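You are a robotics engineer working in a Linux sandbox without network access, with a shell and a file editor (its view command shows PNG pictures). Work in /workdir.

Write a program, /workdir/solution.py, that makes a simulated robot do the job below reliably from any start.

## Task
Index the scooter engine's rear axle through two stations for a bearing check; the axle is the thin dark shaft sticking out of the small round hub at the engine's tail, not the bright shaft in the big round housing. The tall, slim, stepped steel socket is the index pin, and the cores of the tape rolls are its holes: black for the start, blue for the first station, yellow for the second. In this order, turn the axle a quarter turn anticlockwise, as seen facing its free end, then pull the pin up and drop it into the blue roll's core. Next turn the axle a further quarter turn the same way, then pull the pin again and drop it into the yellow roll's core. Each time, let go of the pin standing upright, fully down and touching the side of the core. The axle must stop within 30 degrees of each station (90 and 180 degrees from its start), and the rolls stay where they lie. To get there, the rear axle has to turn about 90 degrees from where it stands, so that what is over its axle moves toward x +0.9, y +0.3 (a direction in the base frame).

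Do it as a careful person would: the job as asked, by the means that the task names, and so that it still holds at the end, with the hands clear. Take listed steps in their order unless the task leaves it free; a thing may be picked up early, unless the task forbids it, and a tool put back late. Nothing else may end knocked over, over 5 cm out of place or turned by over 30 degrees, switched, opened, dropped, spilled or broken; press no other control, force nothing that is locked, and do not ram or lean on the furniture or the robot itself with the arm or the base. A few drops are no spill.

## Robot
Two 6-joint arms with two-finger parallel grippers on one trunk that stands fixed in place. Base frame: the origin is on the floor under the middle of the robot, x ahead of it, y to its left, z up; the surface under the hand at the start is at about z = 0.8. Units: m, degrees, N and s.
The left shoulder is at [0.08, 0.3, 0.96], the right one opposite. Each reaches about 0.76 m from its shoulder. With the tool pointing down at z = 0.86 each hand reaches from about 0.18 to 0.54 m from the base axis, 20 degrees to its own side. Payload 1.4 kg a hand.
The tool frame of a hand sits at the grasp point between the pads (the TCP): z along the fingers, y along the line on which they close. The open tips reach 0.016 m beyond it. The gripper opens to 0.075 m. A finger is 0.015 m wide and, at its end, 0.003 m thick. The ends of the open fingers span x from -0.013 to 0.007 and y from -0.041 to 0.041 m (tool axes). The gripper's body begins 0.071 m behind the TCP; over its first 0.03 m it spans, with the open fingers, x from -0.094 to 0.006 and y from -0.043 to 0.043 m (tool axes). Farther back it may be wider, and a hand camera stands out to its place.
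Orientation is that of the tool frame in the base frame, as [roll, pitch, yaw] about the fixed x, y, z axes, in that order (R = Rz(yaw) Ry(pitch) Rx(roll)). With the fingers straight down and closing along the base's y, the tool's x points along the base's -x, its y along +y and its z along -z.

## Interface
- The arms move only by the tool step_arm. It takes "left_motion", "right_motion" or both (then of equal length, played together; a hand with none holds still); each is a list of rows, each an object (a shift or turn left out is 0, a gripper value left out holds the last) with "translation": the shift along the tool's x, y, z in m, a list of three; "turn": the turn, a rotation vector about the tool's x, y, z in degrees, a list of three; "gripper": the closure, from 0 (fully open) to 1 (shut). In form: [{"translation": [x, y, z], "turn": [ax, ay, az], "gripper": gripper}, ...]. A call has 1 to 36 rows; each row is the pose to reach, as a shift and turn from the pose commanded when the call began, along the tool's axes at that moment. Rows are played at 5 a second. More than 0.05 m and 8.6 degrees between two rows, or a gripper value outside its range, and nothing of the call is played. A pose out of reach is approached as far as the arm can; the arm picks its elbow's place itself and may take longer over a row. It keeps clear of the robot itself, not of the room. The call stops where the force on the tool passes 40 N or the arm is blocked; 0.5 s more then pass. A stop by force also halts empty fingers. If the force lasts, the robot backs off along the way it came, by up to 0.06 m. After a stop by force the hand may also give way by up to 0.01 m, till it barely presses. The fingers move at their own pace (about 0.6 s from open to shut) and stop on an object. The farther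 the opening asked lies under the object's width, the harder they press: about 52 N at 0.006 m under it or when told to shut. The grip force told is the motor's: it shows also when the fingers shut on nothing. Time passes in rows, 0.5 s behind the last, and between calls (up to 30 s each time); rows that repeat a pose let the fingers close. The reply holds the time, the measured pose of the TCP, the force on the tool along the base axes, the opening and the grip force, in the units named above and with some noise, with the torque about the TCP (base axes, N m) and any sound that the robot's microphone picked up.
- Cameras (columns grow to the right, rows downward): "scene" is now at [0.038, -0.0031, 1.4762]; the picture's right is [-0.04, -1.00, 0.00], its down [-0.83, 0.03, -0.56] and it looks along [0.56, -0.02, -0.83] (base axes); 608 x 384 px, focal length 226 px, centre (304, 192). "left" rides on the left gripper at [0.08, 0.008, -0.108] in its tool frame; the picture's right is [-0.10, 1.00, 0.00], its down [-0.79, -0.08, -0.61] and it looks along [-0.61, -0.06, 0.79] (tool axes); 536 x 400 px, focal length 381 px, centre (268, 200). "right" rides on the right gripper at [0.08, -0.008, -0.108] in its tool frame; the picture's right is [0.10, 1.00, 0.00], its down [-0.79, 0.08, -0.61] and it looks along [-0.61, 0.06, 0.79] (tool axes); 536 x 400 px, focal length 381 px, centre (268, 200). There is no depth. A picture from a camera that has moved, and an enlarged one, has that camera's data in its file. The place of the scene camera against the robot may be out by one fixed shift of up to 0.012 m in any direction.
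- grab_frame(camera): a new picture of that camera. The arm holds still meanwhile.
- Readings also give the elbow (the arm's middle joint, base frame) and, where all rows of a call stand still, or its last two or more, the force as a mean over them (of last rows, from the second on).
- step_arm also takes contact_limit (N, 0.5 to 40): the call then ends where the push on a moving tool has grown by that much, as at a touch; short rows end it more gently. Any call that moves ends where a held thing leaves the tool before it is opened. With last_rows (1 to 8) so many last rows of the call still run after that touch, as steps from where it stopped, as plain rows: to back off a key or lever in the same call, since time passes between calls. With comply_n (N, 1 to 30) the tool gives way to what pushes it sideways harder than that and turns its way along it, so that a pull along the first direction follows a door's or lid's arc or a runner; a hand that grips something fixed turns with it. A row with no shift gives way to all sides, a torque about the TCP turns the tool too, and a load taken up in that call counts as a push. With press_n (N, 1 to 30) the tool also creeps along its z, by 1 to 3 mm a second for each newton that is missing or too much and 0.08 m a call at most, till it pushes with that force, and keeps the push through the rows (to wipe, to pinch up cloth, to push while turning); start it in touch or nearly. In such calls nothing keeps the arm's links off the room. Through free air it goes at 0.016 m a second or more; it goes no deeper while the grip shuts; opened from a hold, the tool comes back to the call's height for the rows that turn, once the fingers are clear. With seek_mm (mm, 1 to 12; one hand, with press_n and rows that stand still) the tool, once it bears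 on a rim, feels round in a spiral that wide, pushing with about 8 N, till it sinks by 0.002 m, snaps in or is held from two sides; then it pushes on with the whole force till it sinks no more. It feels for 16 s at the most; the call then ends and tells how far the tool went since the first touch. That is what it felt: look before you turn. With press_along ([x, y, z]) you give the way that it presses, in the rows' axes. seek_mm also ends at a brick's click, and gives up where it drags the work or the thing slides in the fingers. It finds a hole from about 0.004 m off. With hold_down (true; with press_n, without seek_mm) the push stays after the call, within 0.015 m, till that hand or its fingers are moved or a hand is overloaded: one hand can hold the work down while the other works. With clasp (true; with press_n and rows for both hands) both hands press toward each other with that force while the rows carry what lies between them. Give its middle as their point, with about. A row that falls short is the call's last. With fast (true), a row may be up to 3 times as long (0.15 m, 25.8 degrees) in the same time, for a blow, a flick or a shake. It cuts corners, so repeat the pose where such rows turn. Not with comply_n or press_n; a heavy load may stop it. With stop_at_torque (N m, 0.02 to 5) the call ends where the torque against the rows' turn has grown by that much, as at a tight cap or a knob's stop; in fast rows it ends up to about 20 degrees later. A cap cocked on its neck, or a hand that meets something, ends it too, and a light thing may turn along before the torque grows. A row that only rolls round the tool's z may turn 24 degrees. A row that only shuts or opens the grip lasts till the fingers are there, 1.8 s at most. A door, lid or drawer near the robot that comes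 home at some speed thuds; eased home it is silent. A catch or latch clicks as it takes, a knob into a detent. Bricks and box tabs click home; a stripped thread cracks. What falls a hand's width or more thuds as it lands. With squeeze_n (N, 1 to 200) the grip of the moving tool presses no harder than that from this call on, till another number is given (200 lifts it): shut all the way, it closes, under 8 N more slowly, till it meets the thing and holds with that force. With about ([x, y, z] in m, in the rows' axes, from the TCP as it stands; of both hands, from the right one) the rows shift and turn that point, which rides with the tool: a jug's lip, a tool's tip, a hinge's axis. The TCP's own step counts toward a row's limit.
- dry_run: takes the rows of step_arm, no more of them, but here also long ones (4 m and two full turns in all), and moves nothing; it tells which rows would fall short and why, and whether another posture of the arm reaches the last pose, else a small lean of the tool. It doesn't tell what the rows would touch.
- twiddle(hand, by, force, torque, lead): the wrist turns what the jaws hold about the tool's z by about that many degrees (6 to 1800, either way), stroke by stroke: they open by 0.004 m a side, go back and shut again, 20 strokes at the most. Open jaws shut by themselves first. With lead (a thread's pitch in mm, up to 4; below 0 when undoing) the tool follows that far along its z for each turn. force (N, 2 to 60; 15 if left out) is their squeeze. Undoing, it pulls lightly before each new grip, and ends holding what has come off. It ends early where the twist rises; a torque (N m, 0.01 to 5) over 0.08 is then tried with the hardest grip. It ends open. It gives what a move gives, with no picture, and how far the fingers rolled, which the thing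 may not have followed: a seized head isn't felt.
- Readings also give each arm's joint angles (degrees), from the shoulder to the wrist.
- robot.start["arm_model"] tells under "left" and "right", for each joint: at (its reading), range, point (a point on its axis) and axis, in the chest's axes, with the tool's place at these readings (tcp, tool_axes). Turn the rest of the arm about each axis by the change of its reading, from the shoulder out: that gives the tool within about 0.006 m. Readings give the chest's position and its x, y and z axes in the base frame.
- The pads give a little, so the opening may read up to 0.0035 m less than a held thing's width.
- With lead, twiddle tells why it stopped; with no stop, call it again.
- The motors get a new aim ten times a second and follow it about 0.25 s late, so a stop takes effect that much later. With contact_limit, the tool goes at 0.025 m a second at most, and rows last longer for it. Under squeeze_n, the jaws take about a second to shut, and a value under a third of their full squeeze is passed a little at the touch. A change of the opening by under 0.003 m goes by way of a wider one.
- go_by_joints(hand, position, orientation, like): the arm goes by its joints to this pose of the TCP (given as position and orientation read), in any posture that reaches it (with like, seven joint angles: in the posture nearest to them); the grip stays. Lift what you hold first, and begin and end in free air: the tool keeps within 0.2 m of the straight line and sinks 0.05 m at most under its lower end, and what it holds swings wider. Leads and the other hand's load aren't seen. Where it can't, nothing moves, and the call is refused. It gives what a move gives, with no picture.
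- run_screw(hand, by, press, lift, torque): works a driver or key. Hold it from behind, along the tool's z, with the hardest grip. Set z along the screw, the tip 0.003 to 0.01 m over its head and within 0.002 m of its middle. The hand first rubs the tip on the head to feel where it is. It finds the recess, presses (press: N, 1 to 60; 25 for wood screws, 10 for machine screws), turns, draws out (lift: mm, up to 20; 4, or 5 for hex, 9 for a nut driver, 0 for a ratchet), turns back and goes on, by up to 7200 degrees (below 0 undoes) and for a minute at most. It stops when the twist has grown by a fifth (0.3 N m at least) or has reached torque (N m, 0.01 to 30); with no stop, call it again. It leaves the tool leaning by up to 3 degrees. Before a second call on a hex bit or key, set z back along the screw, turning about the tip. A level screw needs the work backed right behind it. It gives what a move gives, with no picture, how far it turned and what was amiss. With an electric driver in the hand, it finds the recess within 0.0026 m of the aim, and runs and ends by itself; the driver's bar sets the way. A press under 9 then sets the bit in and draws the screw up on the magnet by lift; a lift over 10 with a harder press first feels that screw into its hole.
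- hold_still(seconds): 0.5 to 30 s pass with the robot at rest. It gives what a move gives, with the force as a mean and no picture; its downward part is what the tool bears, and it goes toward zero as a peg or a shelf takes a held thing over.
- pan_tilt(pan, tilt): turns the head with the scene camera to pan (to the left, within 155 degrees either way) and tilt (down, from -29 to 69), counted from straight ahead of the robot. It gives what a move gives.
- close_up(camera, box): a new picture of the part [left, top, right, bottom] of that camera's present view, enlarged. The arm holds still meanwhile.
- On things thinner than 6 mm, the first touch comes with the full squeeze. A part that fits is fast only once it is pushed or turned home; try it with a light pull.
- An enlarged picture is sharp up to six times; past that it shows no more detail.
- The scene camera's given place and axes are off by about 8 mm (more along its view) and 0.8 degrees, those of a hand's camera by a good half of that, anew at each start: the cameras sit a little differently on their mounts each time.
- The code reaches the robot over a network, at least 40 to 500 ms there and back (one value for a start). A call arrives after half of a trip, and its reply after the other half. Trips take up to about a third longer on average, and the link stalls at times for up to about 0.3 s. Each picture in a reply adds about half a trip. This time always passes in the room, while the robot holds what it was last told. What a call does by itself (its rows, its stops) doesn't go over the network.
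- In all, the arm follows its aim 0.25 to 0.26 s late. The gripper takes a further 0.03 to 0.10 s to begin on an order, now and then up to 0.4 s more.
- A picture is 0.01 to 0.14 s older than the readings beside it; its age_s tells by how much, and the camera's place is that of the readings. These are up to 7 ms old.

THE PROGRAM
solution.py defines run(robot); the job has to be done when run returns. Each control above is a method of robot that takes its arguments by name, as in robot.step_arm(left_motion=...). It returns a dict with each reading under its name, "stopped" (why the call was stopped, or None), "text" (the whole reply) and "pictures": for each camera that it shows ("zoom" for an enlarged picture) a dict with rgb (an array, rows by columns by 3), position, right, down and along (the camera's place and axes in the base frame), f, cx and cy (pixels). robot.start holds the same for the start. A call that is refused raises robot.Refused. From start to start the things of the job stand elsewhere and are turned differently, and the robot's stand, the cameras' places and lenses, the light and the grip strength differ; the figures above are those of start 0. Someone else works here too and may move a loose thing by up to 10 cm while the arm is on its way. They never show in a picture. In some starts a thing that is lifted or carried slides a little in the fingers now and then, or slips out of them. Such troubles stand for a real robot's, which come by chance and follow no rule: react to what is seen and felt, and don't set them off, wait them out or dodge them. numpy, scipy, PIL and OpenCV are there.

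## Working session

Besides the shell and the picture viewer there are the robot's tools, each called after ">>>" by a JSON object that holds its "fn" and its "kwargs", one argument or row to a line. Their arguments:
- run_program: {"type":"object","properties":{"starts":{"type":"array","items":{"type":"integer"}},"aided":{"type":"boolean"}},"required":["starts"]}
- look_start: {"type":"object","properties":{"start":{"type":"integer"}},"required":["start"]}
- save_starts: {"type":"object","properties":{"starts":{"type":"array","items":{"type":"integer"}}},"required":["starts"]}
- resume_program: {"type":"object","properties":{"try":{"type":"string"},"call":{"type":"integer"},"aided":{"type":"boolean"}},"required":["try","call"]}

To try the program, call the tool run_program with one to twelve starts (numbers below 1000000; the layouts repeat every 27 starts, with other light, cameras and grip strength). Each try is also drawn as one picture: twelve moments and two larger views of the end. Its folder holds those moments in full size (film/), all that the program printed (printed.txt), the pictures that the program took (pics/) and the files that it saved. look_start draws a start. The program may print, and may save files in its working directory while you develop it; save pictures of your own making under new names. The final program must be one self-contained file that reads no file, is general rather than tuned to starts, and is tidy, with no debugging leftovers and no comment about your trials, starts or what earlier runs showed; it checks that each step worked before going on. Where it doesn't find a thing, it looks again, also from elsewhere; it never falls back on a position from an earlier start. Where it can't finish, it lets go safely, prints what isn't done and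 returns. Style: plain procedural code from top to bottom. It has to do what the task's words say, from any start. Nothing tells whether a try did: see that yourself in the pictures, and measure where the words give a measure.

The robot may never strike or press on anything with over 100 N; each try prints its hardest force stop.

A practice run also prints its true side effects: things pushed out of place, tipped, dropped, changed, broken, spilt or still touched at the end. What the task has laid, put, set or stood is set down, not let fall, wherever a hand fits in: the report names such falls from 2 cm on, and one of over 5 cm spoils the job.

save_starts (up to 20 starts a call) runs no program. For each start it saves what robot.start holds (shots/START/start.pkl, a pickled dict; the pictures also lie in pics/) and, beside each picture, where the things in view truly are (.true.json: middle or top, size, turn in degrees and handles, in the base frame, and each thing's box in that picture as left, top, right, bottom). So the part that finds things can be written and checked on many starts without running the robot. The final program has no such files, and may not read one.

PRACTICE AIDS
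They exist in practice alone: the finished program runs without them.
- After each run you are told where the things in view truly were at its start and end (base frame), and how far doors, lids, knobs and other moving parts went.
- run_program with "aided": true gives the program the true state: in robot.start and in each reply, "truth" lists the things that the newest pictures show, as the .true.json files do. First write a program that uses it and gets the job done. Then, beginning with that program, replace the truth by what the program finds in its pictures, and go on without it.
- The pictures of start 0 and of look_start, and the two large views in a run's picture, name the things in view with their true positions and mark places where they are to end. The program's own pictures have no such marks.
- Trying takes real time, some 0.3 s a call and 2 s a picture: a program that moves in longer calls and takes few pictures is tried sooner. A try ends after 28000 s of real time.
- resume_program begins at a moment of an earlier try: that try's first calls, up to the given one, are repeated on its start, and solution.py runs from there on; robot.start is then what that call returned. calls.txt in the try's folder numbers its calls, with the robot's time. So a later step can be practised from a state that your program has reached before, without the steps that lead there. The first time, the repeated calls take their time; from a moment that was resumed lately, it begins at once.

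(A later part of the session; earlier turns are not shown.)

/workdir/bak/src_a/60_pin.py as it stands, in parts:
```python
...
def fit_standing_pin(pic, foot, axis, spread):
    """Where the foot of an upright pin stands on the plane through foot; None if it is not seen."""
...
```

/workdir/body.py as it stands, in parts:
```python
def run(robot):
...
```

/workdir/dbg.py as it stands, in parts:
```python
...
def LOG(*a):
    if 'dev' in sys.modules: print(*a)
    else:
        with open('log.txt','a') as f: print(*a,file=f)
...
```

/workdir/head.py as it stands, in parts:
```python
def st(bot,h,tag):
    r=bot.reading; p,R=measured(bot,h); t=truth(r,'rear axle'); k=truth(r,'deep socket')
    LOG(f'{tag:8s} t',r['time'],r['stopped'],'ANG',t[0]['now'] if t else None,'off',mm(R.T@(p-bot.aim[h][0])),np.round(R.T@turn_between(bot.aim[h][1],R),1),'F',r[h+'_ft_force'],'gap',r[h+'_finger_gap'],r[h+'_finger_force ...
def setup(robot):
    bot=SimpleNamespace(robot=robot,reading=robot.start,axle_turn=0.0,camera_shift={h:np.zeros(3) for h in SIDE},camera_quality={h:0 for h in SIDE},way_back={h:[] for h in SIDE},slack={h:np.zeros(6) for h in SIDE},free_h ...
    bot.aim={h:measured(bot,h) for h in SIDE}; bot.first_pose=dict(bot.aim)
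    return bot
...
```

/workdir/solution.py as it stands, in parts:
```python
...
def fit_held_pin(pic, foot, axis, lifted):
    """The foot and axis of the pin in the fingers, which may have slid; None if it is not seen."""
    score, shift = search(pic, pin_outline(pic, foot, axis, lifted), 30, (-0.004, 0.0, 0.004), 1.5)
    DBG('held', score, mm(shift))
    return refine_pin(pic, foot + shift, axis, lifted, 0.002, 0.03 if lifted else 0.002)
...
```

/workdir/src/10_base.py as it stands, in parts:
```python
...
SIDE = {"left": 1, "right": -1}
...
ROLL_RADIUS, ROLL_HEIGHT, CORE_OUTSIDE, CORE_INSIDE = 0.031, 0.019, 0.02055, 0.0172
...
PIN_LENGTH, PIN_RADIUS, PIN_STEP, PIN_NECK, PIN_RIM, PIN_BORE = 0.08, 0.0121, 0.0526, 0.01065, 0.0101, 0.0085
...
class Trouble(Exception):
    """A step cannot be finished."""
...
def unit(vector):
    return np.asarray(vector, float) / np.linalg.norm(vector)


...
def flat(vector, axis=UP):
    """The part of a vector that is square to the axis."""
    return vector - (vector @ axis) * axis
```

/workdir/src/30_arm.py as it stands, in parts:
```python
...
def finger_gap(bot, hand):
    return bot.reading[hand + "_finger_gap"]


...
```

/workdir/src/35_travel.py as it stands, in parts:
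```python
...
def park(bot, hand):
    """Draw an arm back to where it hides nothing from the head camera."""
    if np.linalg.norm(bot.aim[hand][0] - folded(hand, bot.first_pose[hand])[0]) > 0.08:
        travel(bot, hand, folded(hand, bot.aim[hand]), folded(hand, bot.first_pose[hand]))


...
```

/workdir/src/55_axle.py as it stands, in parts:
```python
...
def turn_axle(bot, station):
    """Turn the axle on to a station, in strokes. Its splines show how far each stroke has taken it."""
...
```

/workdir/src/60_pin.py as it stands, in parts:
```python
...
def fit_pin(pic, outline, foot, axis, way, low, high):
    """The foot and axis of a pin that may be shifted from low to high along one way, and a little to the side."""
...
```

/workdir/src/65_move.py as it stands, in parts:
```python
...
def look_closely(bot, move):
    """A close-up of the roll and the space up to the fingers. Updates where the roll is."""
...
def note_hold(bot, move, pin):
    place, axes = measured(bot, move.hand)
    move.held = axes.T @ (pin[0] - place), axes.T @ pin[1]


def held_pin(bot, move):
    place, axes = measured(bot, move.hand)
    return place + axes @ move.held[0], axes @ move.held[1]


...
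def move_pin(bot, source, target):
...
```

```bash
cd /workdir && cat src/45_head.py src/50_hub.py
```

```text
# ---------------------------------------------------------------------------------- the head camera

def bench_places(height, step=0.005):
    """A grid over the part of the bench that the arms can reach."""
    return np.stack(np.meshgrid(np.arange(0.2, 0.9, step), np.arange(-0.55, 0.55, step), BENCH + height), -1).reshape(-1, 3)


def best_places(places, scores, count):
    """The places with the highest scores, no two of them close together."""
    chosen = []
    for _ in range(count):
        chosen.append(places[scores.argmax()])
        scores = np.where(np.linalg.norm(places - chosen[-1], axis=1) < 0.05, -np.inf, scores)
    return chosen


def at_height(pic, point, height):
    """Where the line of sight through a point passes that height over the bench."""
    sight = point - pic["position"]
    return pic["position"] + sight * (BENCH + height - pic["position"][2]) / sight[2]


def colours(pic, points):
    at = project(pic, points)
    return np.stack([sample(channel(pic, weights), at) for weights in np.eye(3)], -1)


def colour_misfit(pic, tops, colour):
    """How much rolls with their tops at these places would differ from tape of that colour on bare bench."""
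    tape, around = (colours(pic, tops[:, None] + ring(np.zeros(3), UP, radius, 1, 12, GREY)[:, 0]) for radius in (0.026, 0.05))
    bench = np.median(around, axis=(0, 1))
    return (np.percentile(np.linalg.norm(tape - bench - TAPE_COLOUR[colour], axis=-1), 65, axis=1)
            + 0.5 * np.median(np.linalg.norm(around - bench, axis=-1), axis=1))


def roll_silhouette(pic, top, normal, mix):
    return np.concatenate([arc(pic, top, normal, ROLL_RADIUS, 1, 180, 90, 24, mix),
                           arc(pic, top - ROLL_HEIGHT * normal, normal, ROLL_RADIUS, 1, 0, 70, 16, mix)])


def roll_outline(pic, top, normal, colour):
    mix = TAPE_MIX[colour]
    return np.concatenate([roll_silhouette(pic, top, normal, mix),
                           ring(top, normal, CORE_OUTSIDE, -1, 48, mix), ring(top, normal, CORE_INSIDE, 1, 48, mix)])


def spot_roll(bot, view, colour):
    """The middle of a roll's top as the head camera sees it, or None."""
    tops = bench_places(ROLL_HEIGHT)
    middle = tops.mean(0)
    scores = sweep(view, roll_silhouette(view, middle, UP, np.negative(TAPE_COLOUR[colour])), tops - middle)
    for top in best_places(tops, scores - colour_misfit(view, tops, colour), 8):
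        pic = enlarged(bot, "scene", view, top, 0.06)
        score, shift = search(pic, roll_outline(pic, top, UP, colour), 50, (-0.02, 0.0, 0.02))
        misfit = colour_misfit(pic, (top + shift)[None], colour)[0]
        DBG('spot', colour, top, score, misfit)
        if score > 0.35 and misfit < 0.45:
            return at_height(pic, top + shift, ROLL_HEIGHT)
    return None


def tail_outline(pic, centre, axis, mix):
    """The edges of the hub and the axle against the bench, seen from aslant."""
    return np.concatenate([arc(pic, centre, axis, HUB_RADIUS, 1, 180, 90, 24, mix),
                           sides(pic, centre, axis, HUB_RADIUS, -HUB_DEPTH, 0.0, 4, mix),
                           sides(pic, centre, axis, AXLE_RADIUS, 0.01, AXLE_LENGTH, 5, mix)])


def spot_hub(bot, view):
    """The middle of the hub's face and the axle's direction as the head camera sees them, or None."""
    axis = unit(np.cross(UP, AXLE_TOP_MOVES))
    places = bench_places(AXLE_HEIGHT)
    middle = places.mean(0)
    scores = sweep(view, tail_outline(view, middle, axis, WARM), places - middle)
    for centre in best_places(places, scores, 8):
        pic = enlarged(bot, "scene", view, centre, 0.08)

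        def outline(centre, axis):
            return np.concatenate([hub_outline(centre, axis), tail_outline(pic, centre, axis, GREY)])

        score, shift, guess = max((search(pic, outline(centre, guess), 50, np.arange(-0.06, 0.07, 0.02)) + (guess,)
                                   for guess in turned(np.arange(-21, 22, 7)[:, None] * UP) @ axis), key=lambda found: found[0])
        x, quality = fit(pic, lambda x: outline(centre + shift + x[:3], leaned(guess, x[3:])), [0.01] * 3 + [0.05] * 2)
        DBG('spot hub', centre, score, quality)
        if score > 0.27 and quality > 0.33:
            by_size = centre + shift + x[:3]
            by_height = at_height(pic, by_size, AXLE_HEIGHT)
            return by_height + flat(by_size - by_height) / 2, unit(flat(leaned(guess, x[3:])))
    return None


def look_for(bot, name, spot, *arguments):
    """Look for a thing with the head, in other directions and with the arms swung aside if it is not found."""
    for pan, tilt in HEAD_VIEWS:
        if np.abs(np.subtract(bot.reading["head pan, tilt"], (pan, tilt))).max() > 2:
            bot.reading = bot.robot.pan_tilt(pan=pan, tilt=tilt)
        found = spot(bot, bot.robot.grab_frame(camera="scene")["pictures"]["scene"], *arguments)
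        if found is not None:
            return found
    raise Trouble(f"{name} was not found")


# ---------------------------------------------------------------------------------- the axle

def hub_outline(centre, axis):
    return np.concatenate([ring(centre, axis, radius, sign, 60, GREY) for radius, sign in HUB_RINGS])


def tip_outline(tip, axis):
    return np.concatenate([ring(tip, axis, AXLE_DIMPLE, 1, 20, GREY), ring(tip, axis, AXLE_RADIUS - 0.001, -1, 12, GREY)])


def fit_hub(pic, centre, axis, spread):
    """The middle of the hub's face and the axle's direction, seen from about end-on; None if not seen."""
    depths = np.arange(-spread, spread + 1e-6, 0.004)
    score, shift = search(pic, hub_outline(centre, axis), int(spread * 2200), depths)
    x, quality = fit(pic, lambda x: hub_outline(centre + shift + x[:3], leaned(axis, x[3:])), [0.005] * 3 + [0.03] * 2)
    centre = centre + shift + x[:3]
    tip_score, shift = search(pic, tip_outline(centre + AXLE_LENGTH * axis, axis), 14, blur=0.8)
    tip = centre + AXLE_LENGTH * axis + shift
    x, _ = fit(pic, lambda x: ring(tip + x, axis, AXLE_DIMPLE, 1, 20, GREY), [0.0005] * 3, (2,))
    sight = unit(tip + x - pic["position"])
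    tip = pic["position"] + sight * ((centre + AXLE_LENGTH * axis - pic["position"]) @ axis) / (sight @ axis)
    DBG('hub', score, quality, tip_score)
    if quality < 0.3 or tip_score < 0.3:
        return None
    return centre, unit(tip - centre)


def axle_grip(centre, axis, turn, slant):
    """The tool's pose on the axle. turn: the camera's side, from straight up; slant: the tool against the axle."""
    side = turned(turn * axis) @ unit(flat(UP, axis))
    ahead = -axis * np.cos(np.radians(slant)) + side * np.sin(np.radians(slant))
    x = unit(flat(side, ahead))
    return centre + (AXLE_LENGTH - 0.006) * axis - 0.001 * x, np.c_[x, np.cross(ahead, x), ahead]


def spline_wave(pic, centre, axis):
    """The splines as a complex number: its angle over their count is where they stand, its size how clearly they show."""
    angle = np.radians(np.arange(0, 360, 2))[:, None]
    top = unit(flat(UP, axis))
    out = np.cos(angle) * top + np.sin(angle) * np.cross(axis, top)
    image = channel(pic, WARM)
    profile = sum(sample(image, project(pic, centre + SPLINE_END * axis + radius * out)) for radius in SPLINE_RADII)
    profile = np.tanh(3 * (profile - ndimage.uniform_filter1d(profile, len(angle) // SPLINES, mode="wrap")))
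    return np.mean(profile * np.exp(1j * SPLINES * angle[:, 0]))
```

```bash
cd /workdir && cat src/55_axle.py src/60_pin.py
```

```text
def stroke_poses(centre, axis, first, slant):
    grips = [axle_grip(centre, axis, first + share * STROKE, slant) for share in (0, 0.5, 1)]
    return grips + [(grips[0][0] + 0.08 * axis, grips[0][1])]


def plan_strokes(centre, axis, hands):
    """The hand, first turn and slant that leave the joints most room."""
    plans = [(hand, first, slant) for hand in hands for first in range(70, 106, 5) for slant in range(15, 41, 5)]
    return max(plans, key=lambda plan: room(plan[0], stroke_poses(centre, axis, *plan[1:])))


def see_hub(bot, hand, hub, spread):
    """The hub (centre, axis) as the hand sees it from where it is, or else from a little farther back."""
    for _ in range(3):
        seen = fit_hub(hand_picture(bot, hand), *hub, spread)
        if seen is not None:
            return seen
        place, axes = bot.aim[hand]
        play(bot, hand, straight(bot.aim[hand], (place + 0.012 * hub[1], axes)))
        spread = max(spread, 0.03) + 0.01
    raise Trouble("the hand did not find the axle")


def line_up(bot, hand, hub, first, slant):
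    """Bring the open fingers round the axle's end, looking as they go. Returns the hub."""
    for _ in range(5):
        grip = axle_grip(*hub, first, slant)
        if not settle(bot, hand, grip, 0.0015, 4):
            raise Trouble("the hand met something at the axle")
        hub = see_hub(bot, hand, hub, 0.012)
        grip = axle_grip(*hub, first, slant)
        off = grip[1].T @ (grip[0] - measured(bot, hand)[0])
        DBG('line', mm(off), turn_between(measured(bot, hand)[1], grip[1]).round(1), joints_for(hand, measured(bot, hand)).round(0))
        if np.linalg.norm(off) < 0.0028:
            return hub
    if np.linalg.norm(off) > 0.005:
        raise Trouble("the fingers did not get round the axle")
    return hub


def see_splines(bot, hand, hub):
    return spline_wave(hand_picture(bot, hand, hub[0] + SPLINE_END * hub[1], 0.02), *hub)


def stroke(bot, hand, hub, degrees):
    """Grip the axle, turn it and let go. Returns by how much the hand turned."""
    centre, axis = hub
    slacken(bot, hand)
    set_fingers(bot, hand, 0.03, 0.02, 0, 0, 0)
    held = abs(finger_gap(bot, hand) - 2 * AXLE_RADIUS) < 0.004
    st(bot, hand, 'closed')
    slacken(bot, hand)
    place, axes = measured(bot, hand)
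    pivot = place + flat(centre - place, axis)
    if held:
        turns = [turned(angle * axis) for angle in np.linspace(0, degrees, int(abs(degrees) / 3) + 2)[1:]]
        play(bot, hand, [(pivot + turn @ (place - pivot), turn @ axes) for turn in turns])
    st(bot, hand, 'turned')
    turn = turn_between(axes, measured(bot, hand)[1]) @ axis
    slacken(bot, hand)
    set_fingers(bot, hand, 0.025, 0.04, OPENING)
    return turn


def turn_axle(bot, station):
    """Turn the axle on to a station, in strokes. Its splines show how far each stroke has taken it."""
    hub = look_for(bot, "the axle", spot_hub)
    bot.free_hands = [hand for hand in SIDE if (bot.first_pose[hand][0] - hub[0]) @ hub[1] > -0.03]
    if not bot.free_hands:
        raise Trouble("no arm is on the axle's side of the engine")
    hand, first, slant = plan_strokes(*hub, bot.free_hands)
    DBG('plan', hand, first, slant, mm(hub[0]), hub[1])
    calibrate(bot, hand)

    def stand_off(distance, rise=0.0):
        place, axes = axle_grip(*hub, first, slant)
        return place + distance * hub[1] + rise * UP, axes

    reach_out(bot, hand, stand_off(0.1, 0.025))
    bot.way_back[hand] = [bot.aim[hand]]
    hub = see_hub(bot, hand, hub, 0.06)
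    for distance in (0.05, 0.03):
        _, first, slant = plan_strokes(*hub, [hand])
        DBG('plan', hand, first, slant, mm(hub[0]), hub[1], room(hand, stroke_poses(*hub, first, slant)))
        settle(bot, hand, stand_off(distance), 0.004, 2)
        hub = see_hub(bot, hand, hub, 0.02)
    bot.way_back[hand] = [stand_off(0.04), stand_off(0.08, 0.025)]

    doubts = 0
    while station - bot.axle_turn > AXLE_TOLERANCE:
        hub = line_up(bot, hand, hub, first, slant)
        before = see_splines(bot, hand, hub)
        left = station - bot.axle_turn
        turn = stroke(bot, hand, hub, left / np.ceil(left / (STROKE + 4)))
        hub = see_hub(bot, hand, hub, 0.015)
        after = see_splines(bot, hand, hub)
        slip = 0.0
        if min(abs(before), abs(after)) > 0.06:
            pitch = 360 / SPLINES
            slip = (turn - np.degrees(np.angle(after / before)) / SPLINES + 0.35 * pitch) % pitch - 0.35 * pitch
        bot.axle_turn += turn - slip
        st(bot, hand, 'open'); DBG('stroke', turn, slip, abs(before), abs(after), bot.axle_turn)
        doubts += slip > 7 or turn < 3
        if doubts > 2:
            raise Trouble("the axle does not follow the fingers")
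        if station - bot.axle_turn > AXLE_TOLERANCE:
            play(bot, hand, [axle_grip(*hub, first + share * turn, slant) for share in np.linspace(1, 0, 8)[1:]])
    withdraw(bot, hand)


# ---------------------------------------------------------------------------------- seeing the pin and the rolls

def fit_roll(pic, colour, top, normal, spread):
    """The middle of a roll's top and its upward direction in a hand's picture; None if not seen."""
    pixels = int(spread * pic["f"] / np.linalg.norm(top - pic["position"])) + 2
    depths = np.linspace(-1, 1, 9) * min(spread, 0.03)
    score, shift = search(pic, roll_outline(pic, top, normal, colour), pixels, depths, 1.5)
    x, quality = fit(pic, lambda x: roll_outline(pic, top + shift + x[:3], leaned(normal, x[3:]), colour),
                     [0.005] * 3 + [0.05] * 2, (6, 3, 2))
    top, normal = top + shift + x[:3], leaned(normal, x[3:])
    tape, core = (np.median(colours(pic, arc(pic, top, normal, radius, 1, 0, 130, 24, GREY)[:, 0]), axis=0) for radius in (0.026, 0.019))
    seen = min(TAPE_COLOUR, key=lambda name: abs((tape - core - TAPE_COLOUR[name]) @ TINT))
    DBG('roll', colour, score, quality, mm(top), np.degrees(normal[:2]).round(1), 'tape', (tape - core).round(2), seen)
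    return (top, normal) if score > 0.3 and quality > 0.4 and seen == colour else None


def pin_outline(pic, foot, axis):
    """The pin's edges above the roll. Its side mirrors the bench, while its step and its top mirror the grey ceiling."""
    top = foot + PIN_LENGTH * axis
    return np.concatenate([sides(pic, foot, axis, PIN_RADIUS, ROLL_HEIGHT, PIN_STEP - 0.004, 16, WARM),
                           sides(pic, foot, axis, PIN_RADIUS, ROLL_HEIGHT, PIN_STEP - 0.012, 8, np.negative(TINT)),
                           arc(pic, foot + PIN_STEP * axis, axis, PIN_RADIUS, 1, 0, 80, 20, TINT),
                           arc(pic, foot + (PIN_STEP + 0.0009) * axis, axis, PIN_NECK, -1, 0, 70, 16, TINT),
                           arc(pic, top - 0.0007 * axis, axis, PIN_NECK, 1, 0, 75, 12, TINT),
                           arc(pic, top, axis, PIN_BORE, 1, 0, 65, 14, GREY),
                           arc(pic, top, axis, PIN_RIM, 1, 180, 45, 14, WARM)])


def standing_outline(pic, foot, axis):
    return np.concatenate([pin_outline(pic, foot, axis), sides(pic, foot, axis, PIN_NECK, PIN_STEP + 0.004, PIN_LENGTH - 0.003, 12, WARM)])


def lifted_outline(pic, foot, axis):
    return np.concatenate([pin_outline(pic, foot, axis), sides(pic, foot, axis, PIN_RADIUS, 0.002, ROLL_HEIGHT, 8, WARM),
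                           arc(pic, foot + 0.0005 * axis, axis, PIN_RADIUS, 1, 0, 75, 20, WARM)])


def fit_pin(pic, outline, foot, axis, way, low, high):
    """The foot and axis of a pin that may be shifted from low to high along one way, and a little to the side."""
    side = unit(np.cross(axis, pic["position"] - foot))
    along, aside = np.meshgrid(np.arange(low, high, 0.0004), np.arange(-0.0064, 0.0065, 0.0004))
    shifts = along.reshape(-1, 1) * way + aside.reshape(-1, 1) * side
    scores = sweep(pic, outline(pic, foot, axis), shifts, 1.5)
    foot = foot + shifts[scores.argmax()]

    def pin(x):
        return foot + x[0] * way + (x[1] - PIN_STEP * x[2]) * side, unit(axis + x[2] * side)

    x, quality = fit(pic, lambda x: outline(pic, *pin(x)), [0.002, 0.002, 0.02], (5, 3, 2))
    DBG('pin', outline.__name__, scores.max(), quality, mm(pin(x)[0]), np.degrees(pin(x)[1][:2]).round(1))
    return pin(x) if scores.max() > 0.17 and quality > 0.3 else None
```

```bash
cd /workdir && cat src/65_move.py dbg.py head.py body.py build.sh lg.sh dev.py
```

```text
# ---------------------------------------------------------------------------------- moving the pin
# A move's state: the hand and its tilt, the roll it is at (colour, top, normal), and the pin as it is held.

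def pin_grip(move, foot, normal):
    """The tool's pose on the neck of a pin that stands here."""
    axes = turned(np.degrees(np.cross(UP, normal))) @ pointing_down(azimuth_of(move.hand, foot), move.tilt)
    return foot + PIN_GRIP * normal - 0.001 * axes[:, 0], axes


def room_at(move, top):
    return room(move.hand, [pin_grip(move, top + height * UP, UP) for height in (-ROLL_HEIGHT, CARRY_HEIGHT - ROLL_HEIGHT)])


def plan_move(bot, here, there):
    """The hand and tilt that reach both rolls with most room."""
    moves = [SimpleNamespace(hand=hand, tilt=tilt) for tilt in (20, 25, 30, 35) for hand in bot.free_hands]
    return max(moves, key=lambda move: min(room_at(move, here), room_at(move, there), 45))


def look_closely(bot, move):
    """A close-up of the roll and the space up to the fingers. Updates where the roll is."""
    place = measured(bot, move.hand)[0]
    pic = hand_picture(bot, move.hand, (place + move.top) / 2 + 0.006 * UP, 0.036 + np.linalg.norm(place - move.top) / 2)
    roll = fit_roll(pic, move.colour, move.top, move.normal, 0.012)
    if roll is None:
        raise Trouble(f"the {move.colour} roll is not where it was")
    move.top, move.normal = roll
    return pic


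def see_standing(bot, move):
    pic = look_closely(bot, move)
    pin = fit_standing_pin(pic, move.top, move.normal)
    if pin is None:
        raise Trouble(f"the pin is not in the {move.colour} roll")
    report(bot, move, pin, 'stands')
    return pin


def note_hold(bot, move, pin):
    place, axes = measured(bot, move.hand)
    move.held = axes.T @ (pin[0] - place), axes.T @ pin[1]


def held_pin(bot, move):
    place, axes = measured(bot, move.hand)
    return place + axes @ move.held[0], axes @ move.held[1]


def see_held(bot, move):
    """Look at the held pin and the roll. Returns the foot's height and its way out of the core's middle."""
    pic = look_closely(bot, move)
    foot, axis = held_pin(bot, move)
    pin = fit_held_pin(pic, foot, axis, (foot - move.top) @ move.normal > -0.002)
    if pin is None or finger_gap(bot, move.hand) < PIN_NECK:
        raise Trouble("the pin is no longer in the fingers")
    note_hold(bot, move, pin)
    report(bot, move, pin, 'held')
    return (pin[0] - move.top) @ move.normal + ROLL_HEIGHT, flat(pin[0] - move.top, move.normal)


def hold_at(bot, move, top, height, aside=0.0):
    """The tool's pose with the held pin upright over a roll, its foot at this height and so far aside."""
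    foot, axis = held_pin(bot, move)
    place, axes = measured(bot, move.hand)
    swing = turned((azimuth_of(move.hand, top) - azimuth_of(move.hand, foot)) * move.normal)
    side = unit(flat(swing @ axes[:, 1], move.normal))
    swing = turned(np.degrees(np.cross(swing @ axis, move.normal - PIN_LEAN * side))) @ swing
    return top + (height - ROLL_HEIGHT) * move.normal + aside * side + swing @ (place - foot), swing @ axes


def grip_pin(bot, move):
    """Close the fingers on the neck of the pin in the roll that the hand is at."""
    for _ in range(5):
        pin = see_standing(bot, move)
        grip = pin_grip(move, pin[0], move.normal)
        if (np.abs((grip[0] - measured(bot, move.hand)[0]) @ grip[1]) < [0.003, 0.0015, 0.003]).all():
            break
        if not settle(bot, move.hand, grip, 0.0015, 2):
            raise Trouble("the hand met something at the pin")
    set_fingers(bot, move.hand, 0.04, 0.032, 0.028, 0, 0, 0, 0, 0)
    st(bot, move.hand, 'closed')
    if abs(finger_gap(bot, move.hand) - 2 * PIN_RADIUS) > 0.005:
        raise Trouble("the fingers did not get hold of the pin")
    note_hold(bot, move, pin)


def lift_pin(bot, move):
    for _ in range(4):
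        settle(bot, move.hand, hold_at(bot, move, move.top, CARRY_HEIGHT), 0.003, 2)
        if see_held(bot, move)[0] > CARRY_HEIGHT - 0.005:
            return
    raise Trouble("the pin did not come out of the core")


def carry_pin(bot, move, top):
    """Carry the pin, low over the bench, to over this place."""
    hand = move.hand
    (place, axes), (aim, aim_axes) = measured(bot, hand), bot.aim[hand]
    to, to_axes = hold_at(bot, move, top, CARRY_HEIGHT)
    swing = to_axes @ axes.T
    if not play(bot, hand, straight(bot.aim[hand], (to + swing @ (aim - place), swing @ aim_axes), 0.015)):
        raise Trouble("the arm was stopped while it carried the pin")
    st(bot, hand, 'carried')


def set_down(bot, move):
    """Lower the pin into the core, bring it to the side just over the bench, and go on down till it stands."""
    hand = move.hand
    for _ in range(20):
        height, off = see_held(bot, move)
        if height < 0.005:
            break
        if height > ROLL_HEIGHT - 0.002 and np.linalg.norm(off) > 0.003:
            goal = np.clip(height - 0.004, 0.026, 0.032), 0.0
        else:
            goal = max(height - 0.008, 0.0035), np.interp(height, (0.012, 0.028), (CORE_PLAY / 2, 0.0))
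        nudge(bot, hand, hold_at(bot, move, move.top, *goal))
    else:
        raise Trouble("the pin did not go into the core")
    swing_aside(bot, hand, gap_aside(bot, move, off) + 0.0003)
    for _ in range(6):
        height, off = see_held(bot, move)
        place, axes = measured(bot, hand)
        nudge(bot, hand, (place - 0.002 * move.normal + (gap_aside(bot, move, off) + 0.0002) * axes[:, 1], axes))
        DBG('sunk', mm((place - measured(bot, hand)[0]) @ move.normal))
        if height < 0.001 and (place - measured(bot, hand)[0]) @ move.normal < 0.001:
            return
    raise Trouble("the pin did not get down to the bench")


def gap_aside(bot, move, off):
    """How far a pin that is this much out of the core's middle can go along the tool's y."""
    aside = off @ measured(bot, move.hand)[1][:, 1]
    return max(np.sqrt(max(CORE_PLAY ** 2 - off @ off + aside ** 2, 0)) - aside, 0)


def swing_aside(bot, hand, distance):
    """Shift the tool along its y by the first joint alone, which leaves its height as it is."""
    start, axes = measured(bot, hand)
    per_metre = -SIDE[hand] * np.degrees(1 / np.linalg.norm(flat(start - shoulder(hand))))
    for _ in range(4):
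        to_go = distance - (measured(bot, hand)[0] - start) @ axes[:, 1]
        DBG('aside', mm(to_go))
        if to_go < 0.0003:
            return
        q = joints_for(hand, bot.aim[hand])
        q[0] += to_go * per_metre + 0.85 * (np.sign(per_metre) * DEAD_BAND[0] - bot.slack[hand][0])
        play(bot, hand, straight(bot.aim[hand], pose_of(hand, q), 0.0007))


def let_go(bot, move):
    """Open the fingers, and let the trailing one ease the standing pin against the core's side."""
    hand, gap = move.hand, 2 * PIN_RADIUS + 0.008
    slacken(bot, hand)
    set_fingers(bot, hand, *np.linspace(gap - 0.012, gap, 8), gap)
    st(bot, hand, 'open')
    for attempt in range(4):
        foot, axis = see_standing(bot, move)
        off = flat(foot + ROLL_HEIGHT * axis - move.top, move.normal)
        place, axes = measured(bot, hand)
        hand_picture(bot, hand, move.top + CORE_INSIDE * axes[:, 1], 0.01)
        if attempt and np.linalg.norm(off) > CORE_PLAY - 0.0003:
            set_fingers(bot, hand, 0.05, OPENING)
            return
        to_pin = (foot + PIN_GRIP * axis - place) @ axes[:, 1] + finger_gap(bot, hand) / 2 - PIN_RADIUS
        DBG('to_pin', mm(to_pin), 'gap', mm(gap_aside(bot, move, off)))
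        swing_aside(bot, hand, to_pin + gap_aside(bot, move, off) + 0.0007 * (attempt + 1))
        gap += 0.004
        set_fingers(bot, hand, gap, gap)
        st(bot, hand, 'pushed')
    raise Trouble("the pin does not touch the core's side")


def move_pin(bot, source, target):
    here = look_for(bot, f"the {source} roll", spot_roll, source)
    there = look_for(bot, f"the {target} roll", spot_roll, target)
    move = plan_move(bot, here, there)
    hand = move.hand
    DBG('move', hand, move.tilt, room_at(move, here), room_at(move, there))
    calibrate(bot, hand)

    def stand_off(top, back, rise):
        place, axes = pin_grip(move, top - ROLL_HEIGHT * UP, UP)
        return place - back * unit(flat(axes[:, 2])) + rise * UP, axes

    reach_out(bot, hand, stand_off(here, 0.055, 0.07))
    st(bot, hand, 'hover')
    roll = fit_roll(hand_picture(bot, hand), source, here, UP, 0.05)
    if roll is None:
        raise Trouble(f"the hand did not find the {source} roll")
    move.colour, (move.top, move.normal) = source, roll
    there = there + move.top - here
    settle(bot, hand, stand_off(move.top, 0.03, 0.035), 0.003, 1)
    bot.way_back[hand] = [stand_off(move.top, 0.03, 0.07)]
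    grip_pin(bot, move)
    lift_pin(bot, move)
    carry_pin(bot, move, there - 0.015 * unit(flat(there - shoulder(hand))))
    roll = fit_roll(hand_picture(bot, hand), target, there, move.normal, 0.04)
    if roll is None:
        raise Trouble(f"the hand did not find the {target} roll")
    move.colour, (move.top, move.normal) = target, roll
    bot.way_back[hand] = [stand_off(move.top, 0.03, 0.07)]
    settle(bot, hand, hold_at(bot, move, move.top, CARRY_HEIGHT - 0.006), 0.003, 2)
    set_down(bot, move)
    st(bot, hand, 'down'); see_held(bot, move)
    let_go(bot, move)
    withdraw(bot, hand)



import warnings, json, sys
warnings.simplefilter('ignore')
np.set_printoptions(precision=4,suppress=True,linewidth=220)
def LOG(*a):
    if 'dev' in sys.modules: print(*a)
    else:
        with open('log.txt','a') as f: print(*a,file=f)
def DBG(*a): LOG('   ',*[np.round(x,3) if isinstance(x,(float,np.floating)) else x for x in a])
def truth(r,name): return [t for t in r.get('truth',[]) if t['name']==name]
def mm(v): return np.round(np.array(v)*1000,1)
def st(bot,h,tag):
    r=bot.reading; p,R=measured(bot,h); t=truth(r,'rear axle'); k=truth(r,'deep socket')
    LOG(f'{tag:8s} t',r['time'],r['stopped'],'ANG',t[0]['now'] if t else None,'off',mm(R.T@(p-bot.aim[h][0])),np.round(R.T@turn_between(bot.aim[h][1],R),1),'F',r[h+'_ft_force'],'gap',r[h+'_finger_gap'],r[h+'_finger_force'],*([k[0]['centre'],k[0].get('tilt'),[x['centre'][:2] for x in truth(r,'insulating tape')]] if k else []))
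def setup(robot):
    bot=SimpleNamespace(robot=robot,reading=robot.start,axle_turn=0.0,camera_shift={h:np.zeros(3) for h in SIDE},camera_quality={h:0 for h in SIDE},way_back={h:[] for h in SIDE},slack={h:np.zeros(6) for h in SIDE},free_hands=list(SIDE))
    bot.aim={h:measured(bot,h) for h in SIDE}; bot.first_pose=dict(bot.aim)
    return bot
def report(bot,move,pin,tag):
    n=move.normal; y=unit(flat(measured(bot,move.hand)[1][:,1],n)); W=np.array([np.cross(y,n),y,n])
    LOG(f'{tag:8s} t',bot.reading['time'],'FOOT',mm(W@(pin[0]-move.top+ROLL_HEIGHT*n)),'lean',np.degrees(W[:2]@pin[1]).round(2),'rim',mm(np.linalg.norm(flat(pin[0]+ROLL_HEIGHT*pin[1]-move.top,n))),*(['hold',mm(move.held[0]),np.degrees(move.held[1][:2]).round(1)] if tag=='held' else []))
def run(robot):
    bot=setup(robot)
    try:
        for h in SIDE: park(bot,h)
        hub=look_for(bot,'axle',spot_hub); bot.free_hands=[hand for hand in SIDE if (bot.first_pose[hand][0] - hub[0]) @ hub[1] > -0.03]
        move_pin(bot,'black','blue'); move_pin(bot,'blue','yellow')
        st(bot,'left','end')
    except Trouble as t:
        print('TROUBLE',t); LOG('TROUBLE',t); robot.grab_frame(camera='scene'); robot.grab_frame(camera='left'); robot.grab_frame(camera='right')
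#!/bin/bash
cd /workdir; cat src/*.py dbg.py head.py body.py > solution.py
#!/bin/bash
# compact log
grep -v -E "^    (roll|pin|held|standing|hub|spot|line|plan) |nudge" $1/log.txt | sed -E 's/ off \[.*\] F / F /; s/ None ANG/ A/; s/  +/ /g' | cut -c1-170
import glob, pickle, os, sys, json, time
from PIL import Image
exec(''.join(open(f).read() for f in sorted(glob.glob('/workdir/src/*.py')))+open('/workdir/dbg.py').read())
def load(f):
    f=f[:-4] if f.endswith('.png') else f
    p=json.load(open(f+'.json')); p={k:(np.array(v) if isinstance(v,list) else v) for k,v in p.items()}
    p['rgb']=np.array(Image.open(f+'.png').convert('RGB')); return p
def draw(p,curves,k=2,gamma=0.8):
    im=cv2.resize((255*(p['rgb']/255.)**gamma).astype(np.uint8),None,fx=k,fy=k,interpolation=cv2.INTER_CUBIC)
    for j,C in enumerate(curves):
        C=np.array(C); C=C[:,0] if C.ndim==3 else C
        for u,v in (project(p,C) if C.shape[-1]==3 else C): cv2.circle(im,(int(u*k),int(v*k)),1,[(0,255,0),(255,0,255),(0,255,255)][j%3],-1)
    return im
def sheet(ims,n,out='my/a.png'):
    h=max(i.shape[0] for i in ims); w=max(i.shape[1] for i in ims); M=np.zeros((h*((len(ims)+n-1)//n),w*n,3),np.uint8)
    for k,i in enumerate(ims): M[(k//n)*h:(k//n)*h+i.shape[0],(k%n)*w:(k%n)*w+i.shape[1]]=i
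    Image.fromarray(M).save(out)
Ss=sorted(int(x) for x in os.listdir('/workdir/shots') if os.path.exists(f'/workdir/shots/{x}/start.pkl'))
def shot(s): return pickle.load(open(f'/workdir/shots/{s}/start.pkl','rb'))
```

```bash
cd /workdir && cat t20.py t21.py; ls runs; ./lg.sh runs/016_start4 | head -80
```

```text
from dev import *
import re
def cases(run):
    """(picture, colour, roll, pin, lifted) in the picture's own (unshifted) frame is re-fitted from the log's guess"""
    L=open(f'runs/{run}/log.txt').read().split('\n'); out=[]
    zs=[f for f in sorted(glob.glob(f'runs/{run}/pics/*_zoom.png')) if load(f)['position'][2]<1.15 and load(f)['f']<1200]
    num=lambda s:np.array([float(x) for x in s.split()])
    k=0
    for i,l in enumerate(L):
        m=re.match(r'    pin (\w+) \S+ \[(.*?)\] \[(.*?)\]',l)
        if not m: continue
        r=re.match(r'    roll (\w+) \S+ \S+ \[(.*?)\] \[(.*?)\]',L[i-2])
        ax=lambda s:unit(np.r_[np.radians(num(s)),1])
        out.append(SimpleNamespace(f=zs[k],colour=r[1],top=num(r[2])/1000,n=ax(r[3]),foot=num(m[2])/1000,axis=ax(m[3]),lifted=m[1]=='True',kind=L[i-1].split()[0])); k+=1
    return out
def prep(c):
    pic=load(c.f); top,n=fit_roll(pic,c.colour,c.top,c.n,0.012); pic['position']=pic['position']+c.top-top; return pic
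if __name__=='__main__':
    ims=[]
    for run,ks in (('016_start0',(1,2,3,6,7)),('016_start4',(10,17,23,25,26))):
        C=cases(run)
        for k in ks:
            c=C[k]; pic=prep(c); u,v=project(pic,c.foot+0.045*c.axis).astype(int)
            O=pin_outline(pic,c.foot,c.axis,c.lifted)
            im=np.pad(draw(pic,[O],2,0.6),((400,400),(0,0),(0,0))); ims.append(im[400+2*(v-185):400+2*(v+205),2*(u-90):2*(u+90)])
    sheet(ims,5)
from t20 import *
import dev
for run in ('016_start0','016_start4'):
  for k,c in enumerate(cases(run)):
    sys.stdout=open(os.devnull,'w'); pic=prep(c); sys.stdout=sys.__stdout__
    near=unit(flat(pic['position']-c.top,c.n))
    print(k,c.kind,c.colour,end=' ')
    if c.kind=='standing': fit_pin(pic,standing_outline,c.top-ROLL_HEIGHT*c.n,c.n,near,-0.0064,0.0065)
    else:
        p=fit_pin(pic,lifted_outline if c.lifted else pin_outline,c.foot,c.axis,c.axis,-0.03,0.006)
        if c.lifted and (c.foot-c.top)@c.n>0.012: print('      false:',end=''); fit_pin(pic,standing_outline,c.top-ROLL_HEIGHT*c.n,c.n,near,-0.0064,0.0065)
002_start1
004_start1
005_start1
006_start0
007_start0
008_start0
009_start1
010_start0
010_start1
010_start10
010_start11
010_start13
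010_start15
010_start2
010_start3
010_start4
010_start5
010_start7
010_start9
011_start1
011_start13
011_start2
011_start7
012_start7
013_start13
013_start2
013_start7
014_start0
015_start0
015_start13
016_start0
016_start4
 move right 20 57.777 50.192
 calib right None [-4. -3.3 2.3] 1.0
hover t 14.0 A 0.0 F [-6.3, -3.5, -0.7] gap 0.0749 0.1 [0.45, -0.05, 0.84] 0 [[0.353, -0.15], [0.376, -0.257], [0.45, -0.05]]
stands t 16.2 FOOT [ 0.3 0. -0.1] lean [ 0.03 -0.17] rim 0.4
stands t 18.4 FOOT [-0.2 0.1 0.1] lean [ 0.12 -0.22] rim 0.2
closed t 21.5 A 0.0 F [-4.0, -1.2, 0.4] gap 0.0232 51.2 [0.449, -0.048, 0.84] 1 [[0.353, -0.15], [0.376, -0.257], [0.45, -0.05]]
held t 24.1 FOOT [ 3.3 -1. 39.6] lean [0.75 0.71] rim 3.6 hold [21.9 0. 49.9] [-21.5 1.1]
carried t 27.5 A 0.0 F [3.9, 2.3, -1.0] gap 0.0232 51.5 [0.342, -0.159, 0.884] 2 [[0.353, -0.15], [0.376, -0.257], [0.449, -0.051]]
held t 29.1 FOOT [-0.7 -0.9 34.2] lean [ 0.57 -0.8 ] rim 1.3 hold [20.6 -0.1 49.2] [-22.1 0.8]
held t 30.7 FOOT [ 0.2 -1.1 28.2] lean [-0.41 -0.42] rim 1.2 hold [22.5 -0.7 49.3] [-22. 1.1]
held t 32.3 FOOT [ 0.7 1.1 18.1] lean [-0.43 -0.67] rim 1.0 hold [21.8 -0.2 50.3] [-21.5 0.9]
held t 33.9 FOOT [-0.8 3.1 11. ] lean [-0.04 -0.3 ] rim 3.1 hold [22.7 -0.7 49. ] [-21.6 1. ]
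held t 35.4 FOOT [1. 3.8 2.9] lean [ 0.24 -0.95] rim 3.6 hold [21.7 0.4 50. ] [-21.6 0.4]
 aside 1.5
 aside -0.1
held t 37.9 FOOT [-1.1 3.4 3.2] lean [ 0.45 -0.57] rim 3.4 hold [22.9 0. 48.6] [-21.7 0.7]
 sunk 1.1
held t 39.4 FOOT [1.8 5.5 1.6] lean [ 0.17 -0.86] rim 5.6 hold [21.6 0.4 49.7] [-21.6 0.4]
 sunk 1.0
held t 41.0 FOOT [1.9 5.6 0.2] lean [-0.06 -0.84] rim 5.6 hold [21.7 0. 50.1] [-21.5 0.5]
 sunk 1.6
held t 42.4 FOOT [ 1.9 5.6 -0.8] lean [ 0.14 -0.65] rim 5.7 hold [21.7 0.5 49.7] [-21.6 0.5]
 sunk -0.1
down t 43.9 A 0.0 F [1.6, -0.4, 4.2] gap 0.0232 51.3 [0.351, -0.145, 0.84] 2 [[0.353, -0.149], [0.376, -0.257], [0.449, -0.051]]
held t 43.9 FOOT [ 2.1 5.5 -0.9] lean [ 0.05 -0.55] rim 5.8 hold [21.7 0.6 50. ] [-21.5 0.5]
open t 48.8 A 0.0 F [-0.2, -0.1, -0.5] gap 0.0319 0.0 [0.352, -0.144, 0.84] 0 [[0.353, -0.149], [0.376, -0.257], [0.449, -0.051]]
stands t 48.8 FOOT [ 2.5 5.3 -0.1] lean [-0.05 -0.3 ] rim 5.7
 to_pin 4.8 gap 0
 aside 5.5
 aside 1.3
 aside 0.8
 aside -0.3
pushed t 55.6 A 0.0 F [1.1, -1.2, -0.5] gap 0.0361 0.2 [0.351, -0.144, 0.84] 0 [[0.353, -0.149], [0.376, -0.257], [0.449, -0.051]]
stands t 55.6 FOOT [ 2.9 5.2 -0.3] lean [-0.05 -0.36] rim 5.8
 move right 20 50.195 47.851
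hover t 67.5 A 0.0 F [3.3, 2.0, 1.4] gap 0.0749 0.0 [0.351, -0.144, 0.84] 0 [[0.353, -0.149], [0.376, -0.257], [0.449, -0.051]]
stands t 69.6 FOOT [ 1.7 4.9 -0.2] lean [-0. 0.17] rim 5.2
stands t 71.9 FOOT [ 2. 5.1 -0.2] lean [ 0.18 -0.38] rim 5.4
closed t 75.2 A 0.0 F [-3.2, -0.3, 0.5] gap 0.0232 51.3 [0.351, -0.144, 0.84] 0 [[0.353, -0.149], [0.376, -0.257], [0.449, -0.051]]
held t 77.8 FOOT [ 2.9 -4.8 40.4] lean [1. 0.28] rim 5.7 hold [22.5 -0.5 49.2] [-21.6 0.1]
carried t 80.7 A 0.0 F [4.3, 1.3, -1.0] gap 0.0232 50.7 [0.364, -0.259, 0.882] 1 [[0.35, -0.149], [0.376, -0.257], [0.449, -0.051]]
held t 82.3 FOOT [-2.8 0.1 36.6] lean [ 0.74 -1.5 ] rim 2.6 hold [23.3 0.3 49.1] [-22.5 -0.1]
held t 84.2 FOOT [-3.2 -1.1 28. ] lean [ 0.88 -0.87] rim 3.2 hold [25.9 1. 47.1] [-23.1 -0. ]
held t 85.7 FOOT [ 1. 0.4 24.5] lean [-1.1 -0.42] rim 0.7 hold [24.6 0.2 48.2] [-22.9 0.1]
held t 87.4 FOOT [ 1.3 0.5 17.7] lean [-1.73 -0.21] rim 0.9 hold [22.7 0.2 48.9] [-21.7 0.1]
held t 89.0 FOOT [-0. 3. 10.2] lean [ 0.54 -0.3 ] rim 2.9 hold [23. 0.7 49. ] [-21.9 -0.1]
held t 90.5 FOOT [1.3 2.6 3.7] lean [ 0.46 -0.54] rim 2.8 hold [24.6 0.3 47.7] [-22. 0.2]
 aside 2.6
 aside -1.4
held t 93.2 FOOT [1.5 5.5 2.5] lean [-0.05 -1.67] rim 5.1 hold [23.1 0.7 49.1] [-22.1 -0.3]
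 sunk 0.2
held t 94.9 FOOT [0.5 4.9 2.1] lean [ 0.82 -0.74] rim 4.7 hold [24. 0.3 48.2] [-22.2 0. ]
 sunk 2.4
held t 96.3 FOOT [-0.3 4.7 0.4] lean [-0.14 -0.58] rim 4.5 hold [25. -0.1 47.6] [-22.4 0.3]
 sunk 0.2
down t 98.0 A 0.0 F [1.0, -1.0, 4.0] gap 0.0232 50.8 [0.375, -0.252, 0.84] 3 [[0.35, -0.149], [0.376, -0.256], [0.449, -0.051]]
held t 98.0 FOOT [-0.4 4.4 0.1] lean [-0.21 -0.08] rim 4.4 hold [25.4 -0.3 47.2] [-22.5 0.5]
open t 102.9 A 0.0 F [0.2, -1.0, -0.6] gap 0.0319 0.1 [0.377, -0.251, 0.84] 0 [[0.35, -0.149], [0.376, -0.256], [0.449, -0.051]]
stands t 102.9 FOOT [2.6 4.6 0.2] lean [-0. -0.15] rim 5.2
 to_pin 4.4 gap 0
 aside 5.1
 aside 1.4
 aside 0.8
 aside -0.4
pushed t 109.6 A 0.0 F [1.1, -0.6, 0.8] gap 0.0361 0.0 [0.377, -0.251, 0.84] 0 [[0.35, -0.149], [0.376, -0.255], [0.449, -0.051]]
stands t 109.6 FOOT [3.1 4.7 0.2] lean [ 0.05 -0.33] rim 5.6
end t 115.5 A 0.0 F [0.0, 0.4, 0.8] gap 0.0749 0.1 [0.377, -0.251, 0.84] 0 [[0.35, -0.149], [0.376, -0.255], [0.449, -0.051]]
```

```bash
cd /workdir && cp -r src bak/src_b && python - <<'E'
import re
s=open('src/65_move.py').read()
s=s.replace('''"""The tool's pose on the neck of a pin that stands here."""''','''"""The tool's pose on a pin that stands here: the fingertips hold it just under its step."""''')
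s=s.replace('''    pin = fit_standing_pin(pic, move.top, move.normal)
''','''    near = unit(flat(pic["position"] - move.top, move.normal))
    pin = fit_pin(pic, standing_outline, move.top - ROLL_HEIGHT * move.normal, move.normal, near, -0.0064, 0.0065)
''')
s=s.replace('''    pic = look_closely(bot, move)
    foot, axis = held_pin(bot, move)
    pin = fit_held_pin(pic, foot, axis, (foot - move.top) @ move.normal > -0.002)
    if pin is None or finger_gap(bot, move.hand) < PIN_NECK:
        raise Trouble("the pin is no longer in the fingers")
    note_hold(bot, move, pin)
''','''    if finger_gap(bot, move.hand) < PIN_NECK:
        raise Trouble("the pin has slipped out of the fingers")
    pic = look_closely(bot, move)
    foot, axis = held_pin(bot, move)
    outline = lifted_outline if (foot - move.top) @ move.normal > -0.002 else pin_outline
    pin = fit_pin(pic, outline, foot, axis, axis, -0.03, 0.006) or (foot, axis)
    note_hold(bot, move, pin)
''')
s=s.replace("Close the fingers on the neck of the pin in the roll that the hand is at.","Close the fingers on the pin in the roll that the hand is at.")
open('src/65_move.py','w').write(s)
s=open('src/60_pin.py').read()
s=s.replace("scores.max() > 0.17 and quality > 0.3 else","scores.max() > 0.17 and quality > 0.39 else")
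open('src/60_pin.py','w').write(s)
open('body.py','w').write('''def run(robot):
    bot=setup(robot)
    try:
        for h in SIDE: park(bot,h)
        turn_axle(bot,90); move_pin(bot,'black','blue'); turn_axle(bot,180); move_pin(bot,'blue','yellow')
        st(bot,'left','end')
    except Trouble as t:
        print('TROUBLE',t); LOG('TROUBLE',t); robot.grab_frame(camera='scene'); robot.grab_frame(camera='left'); robot.grab_frame(camera='right')
''')
E
./build.sh && python -c "import solution"
```

```text
(no output)
```

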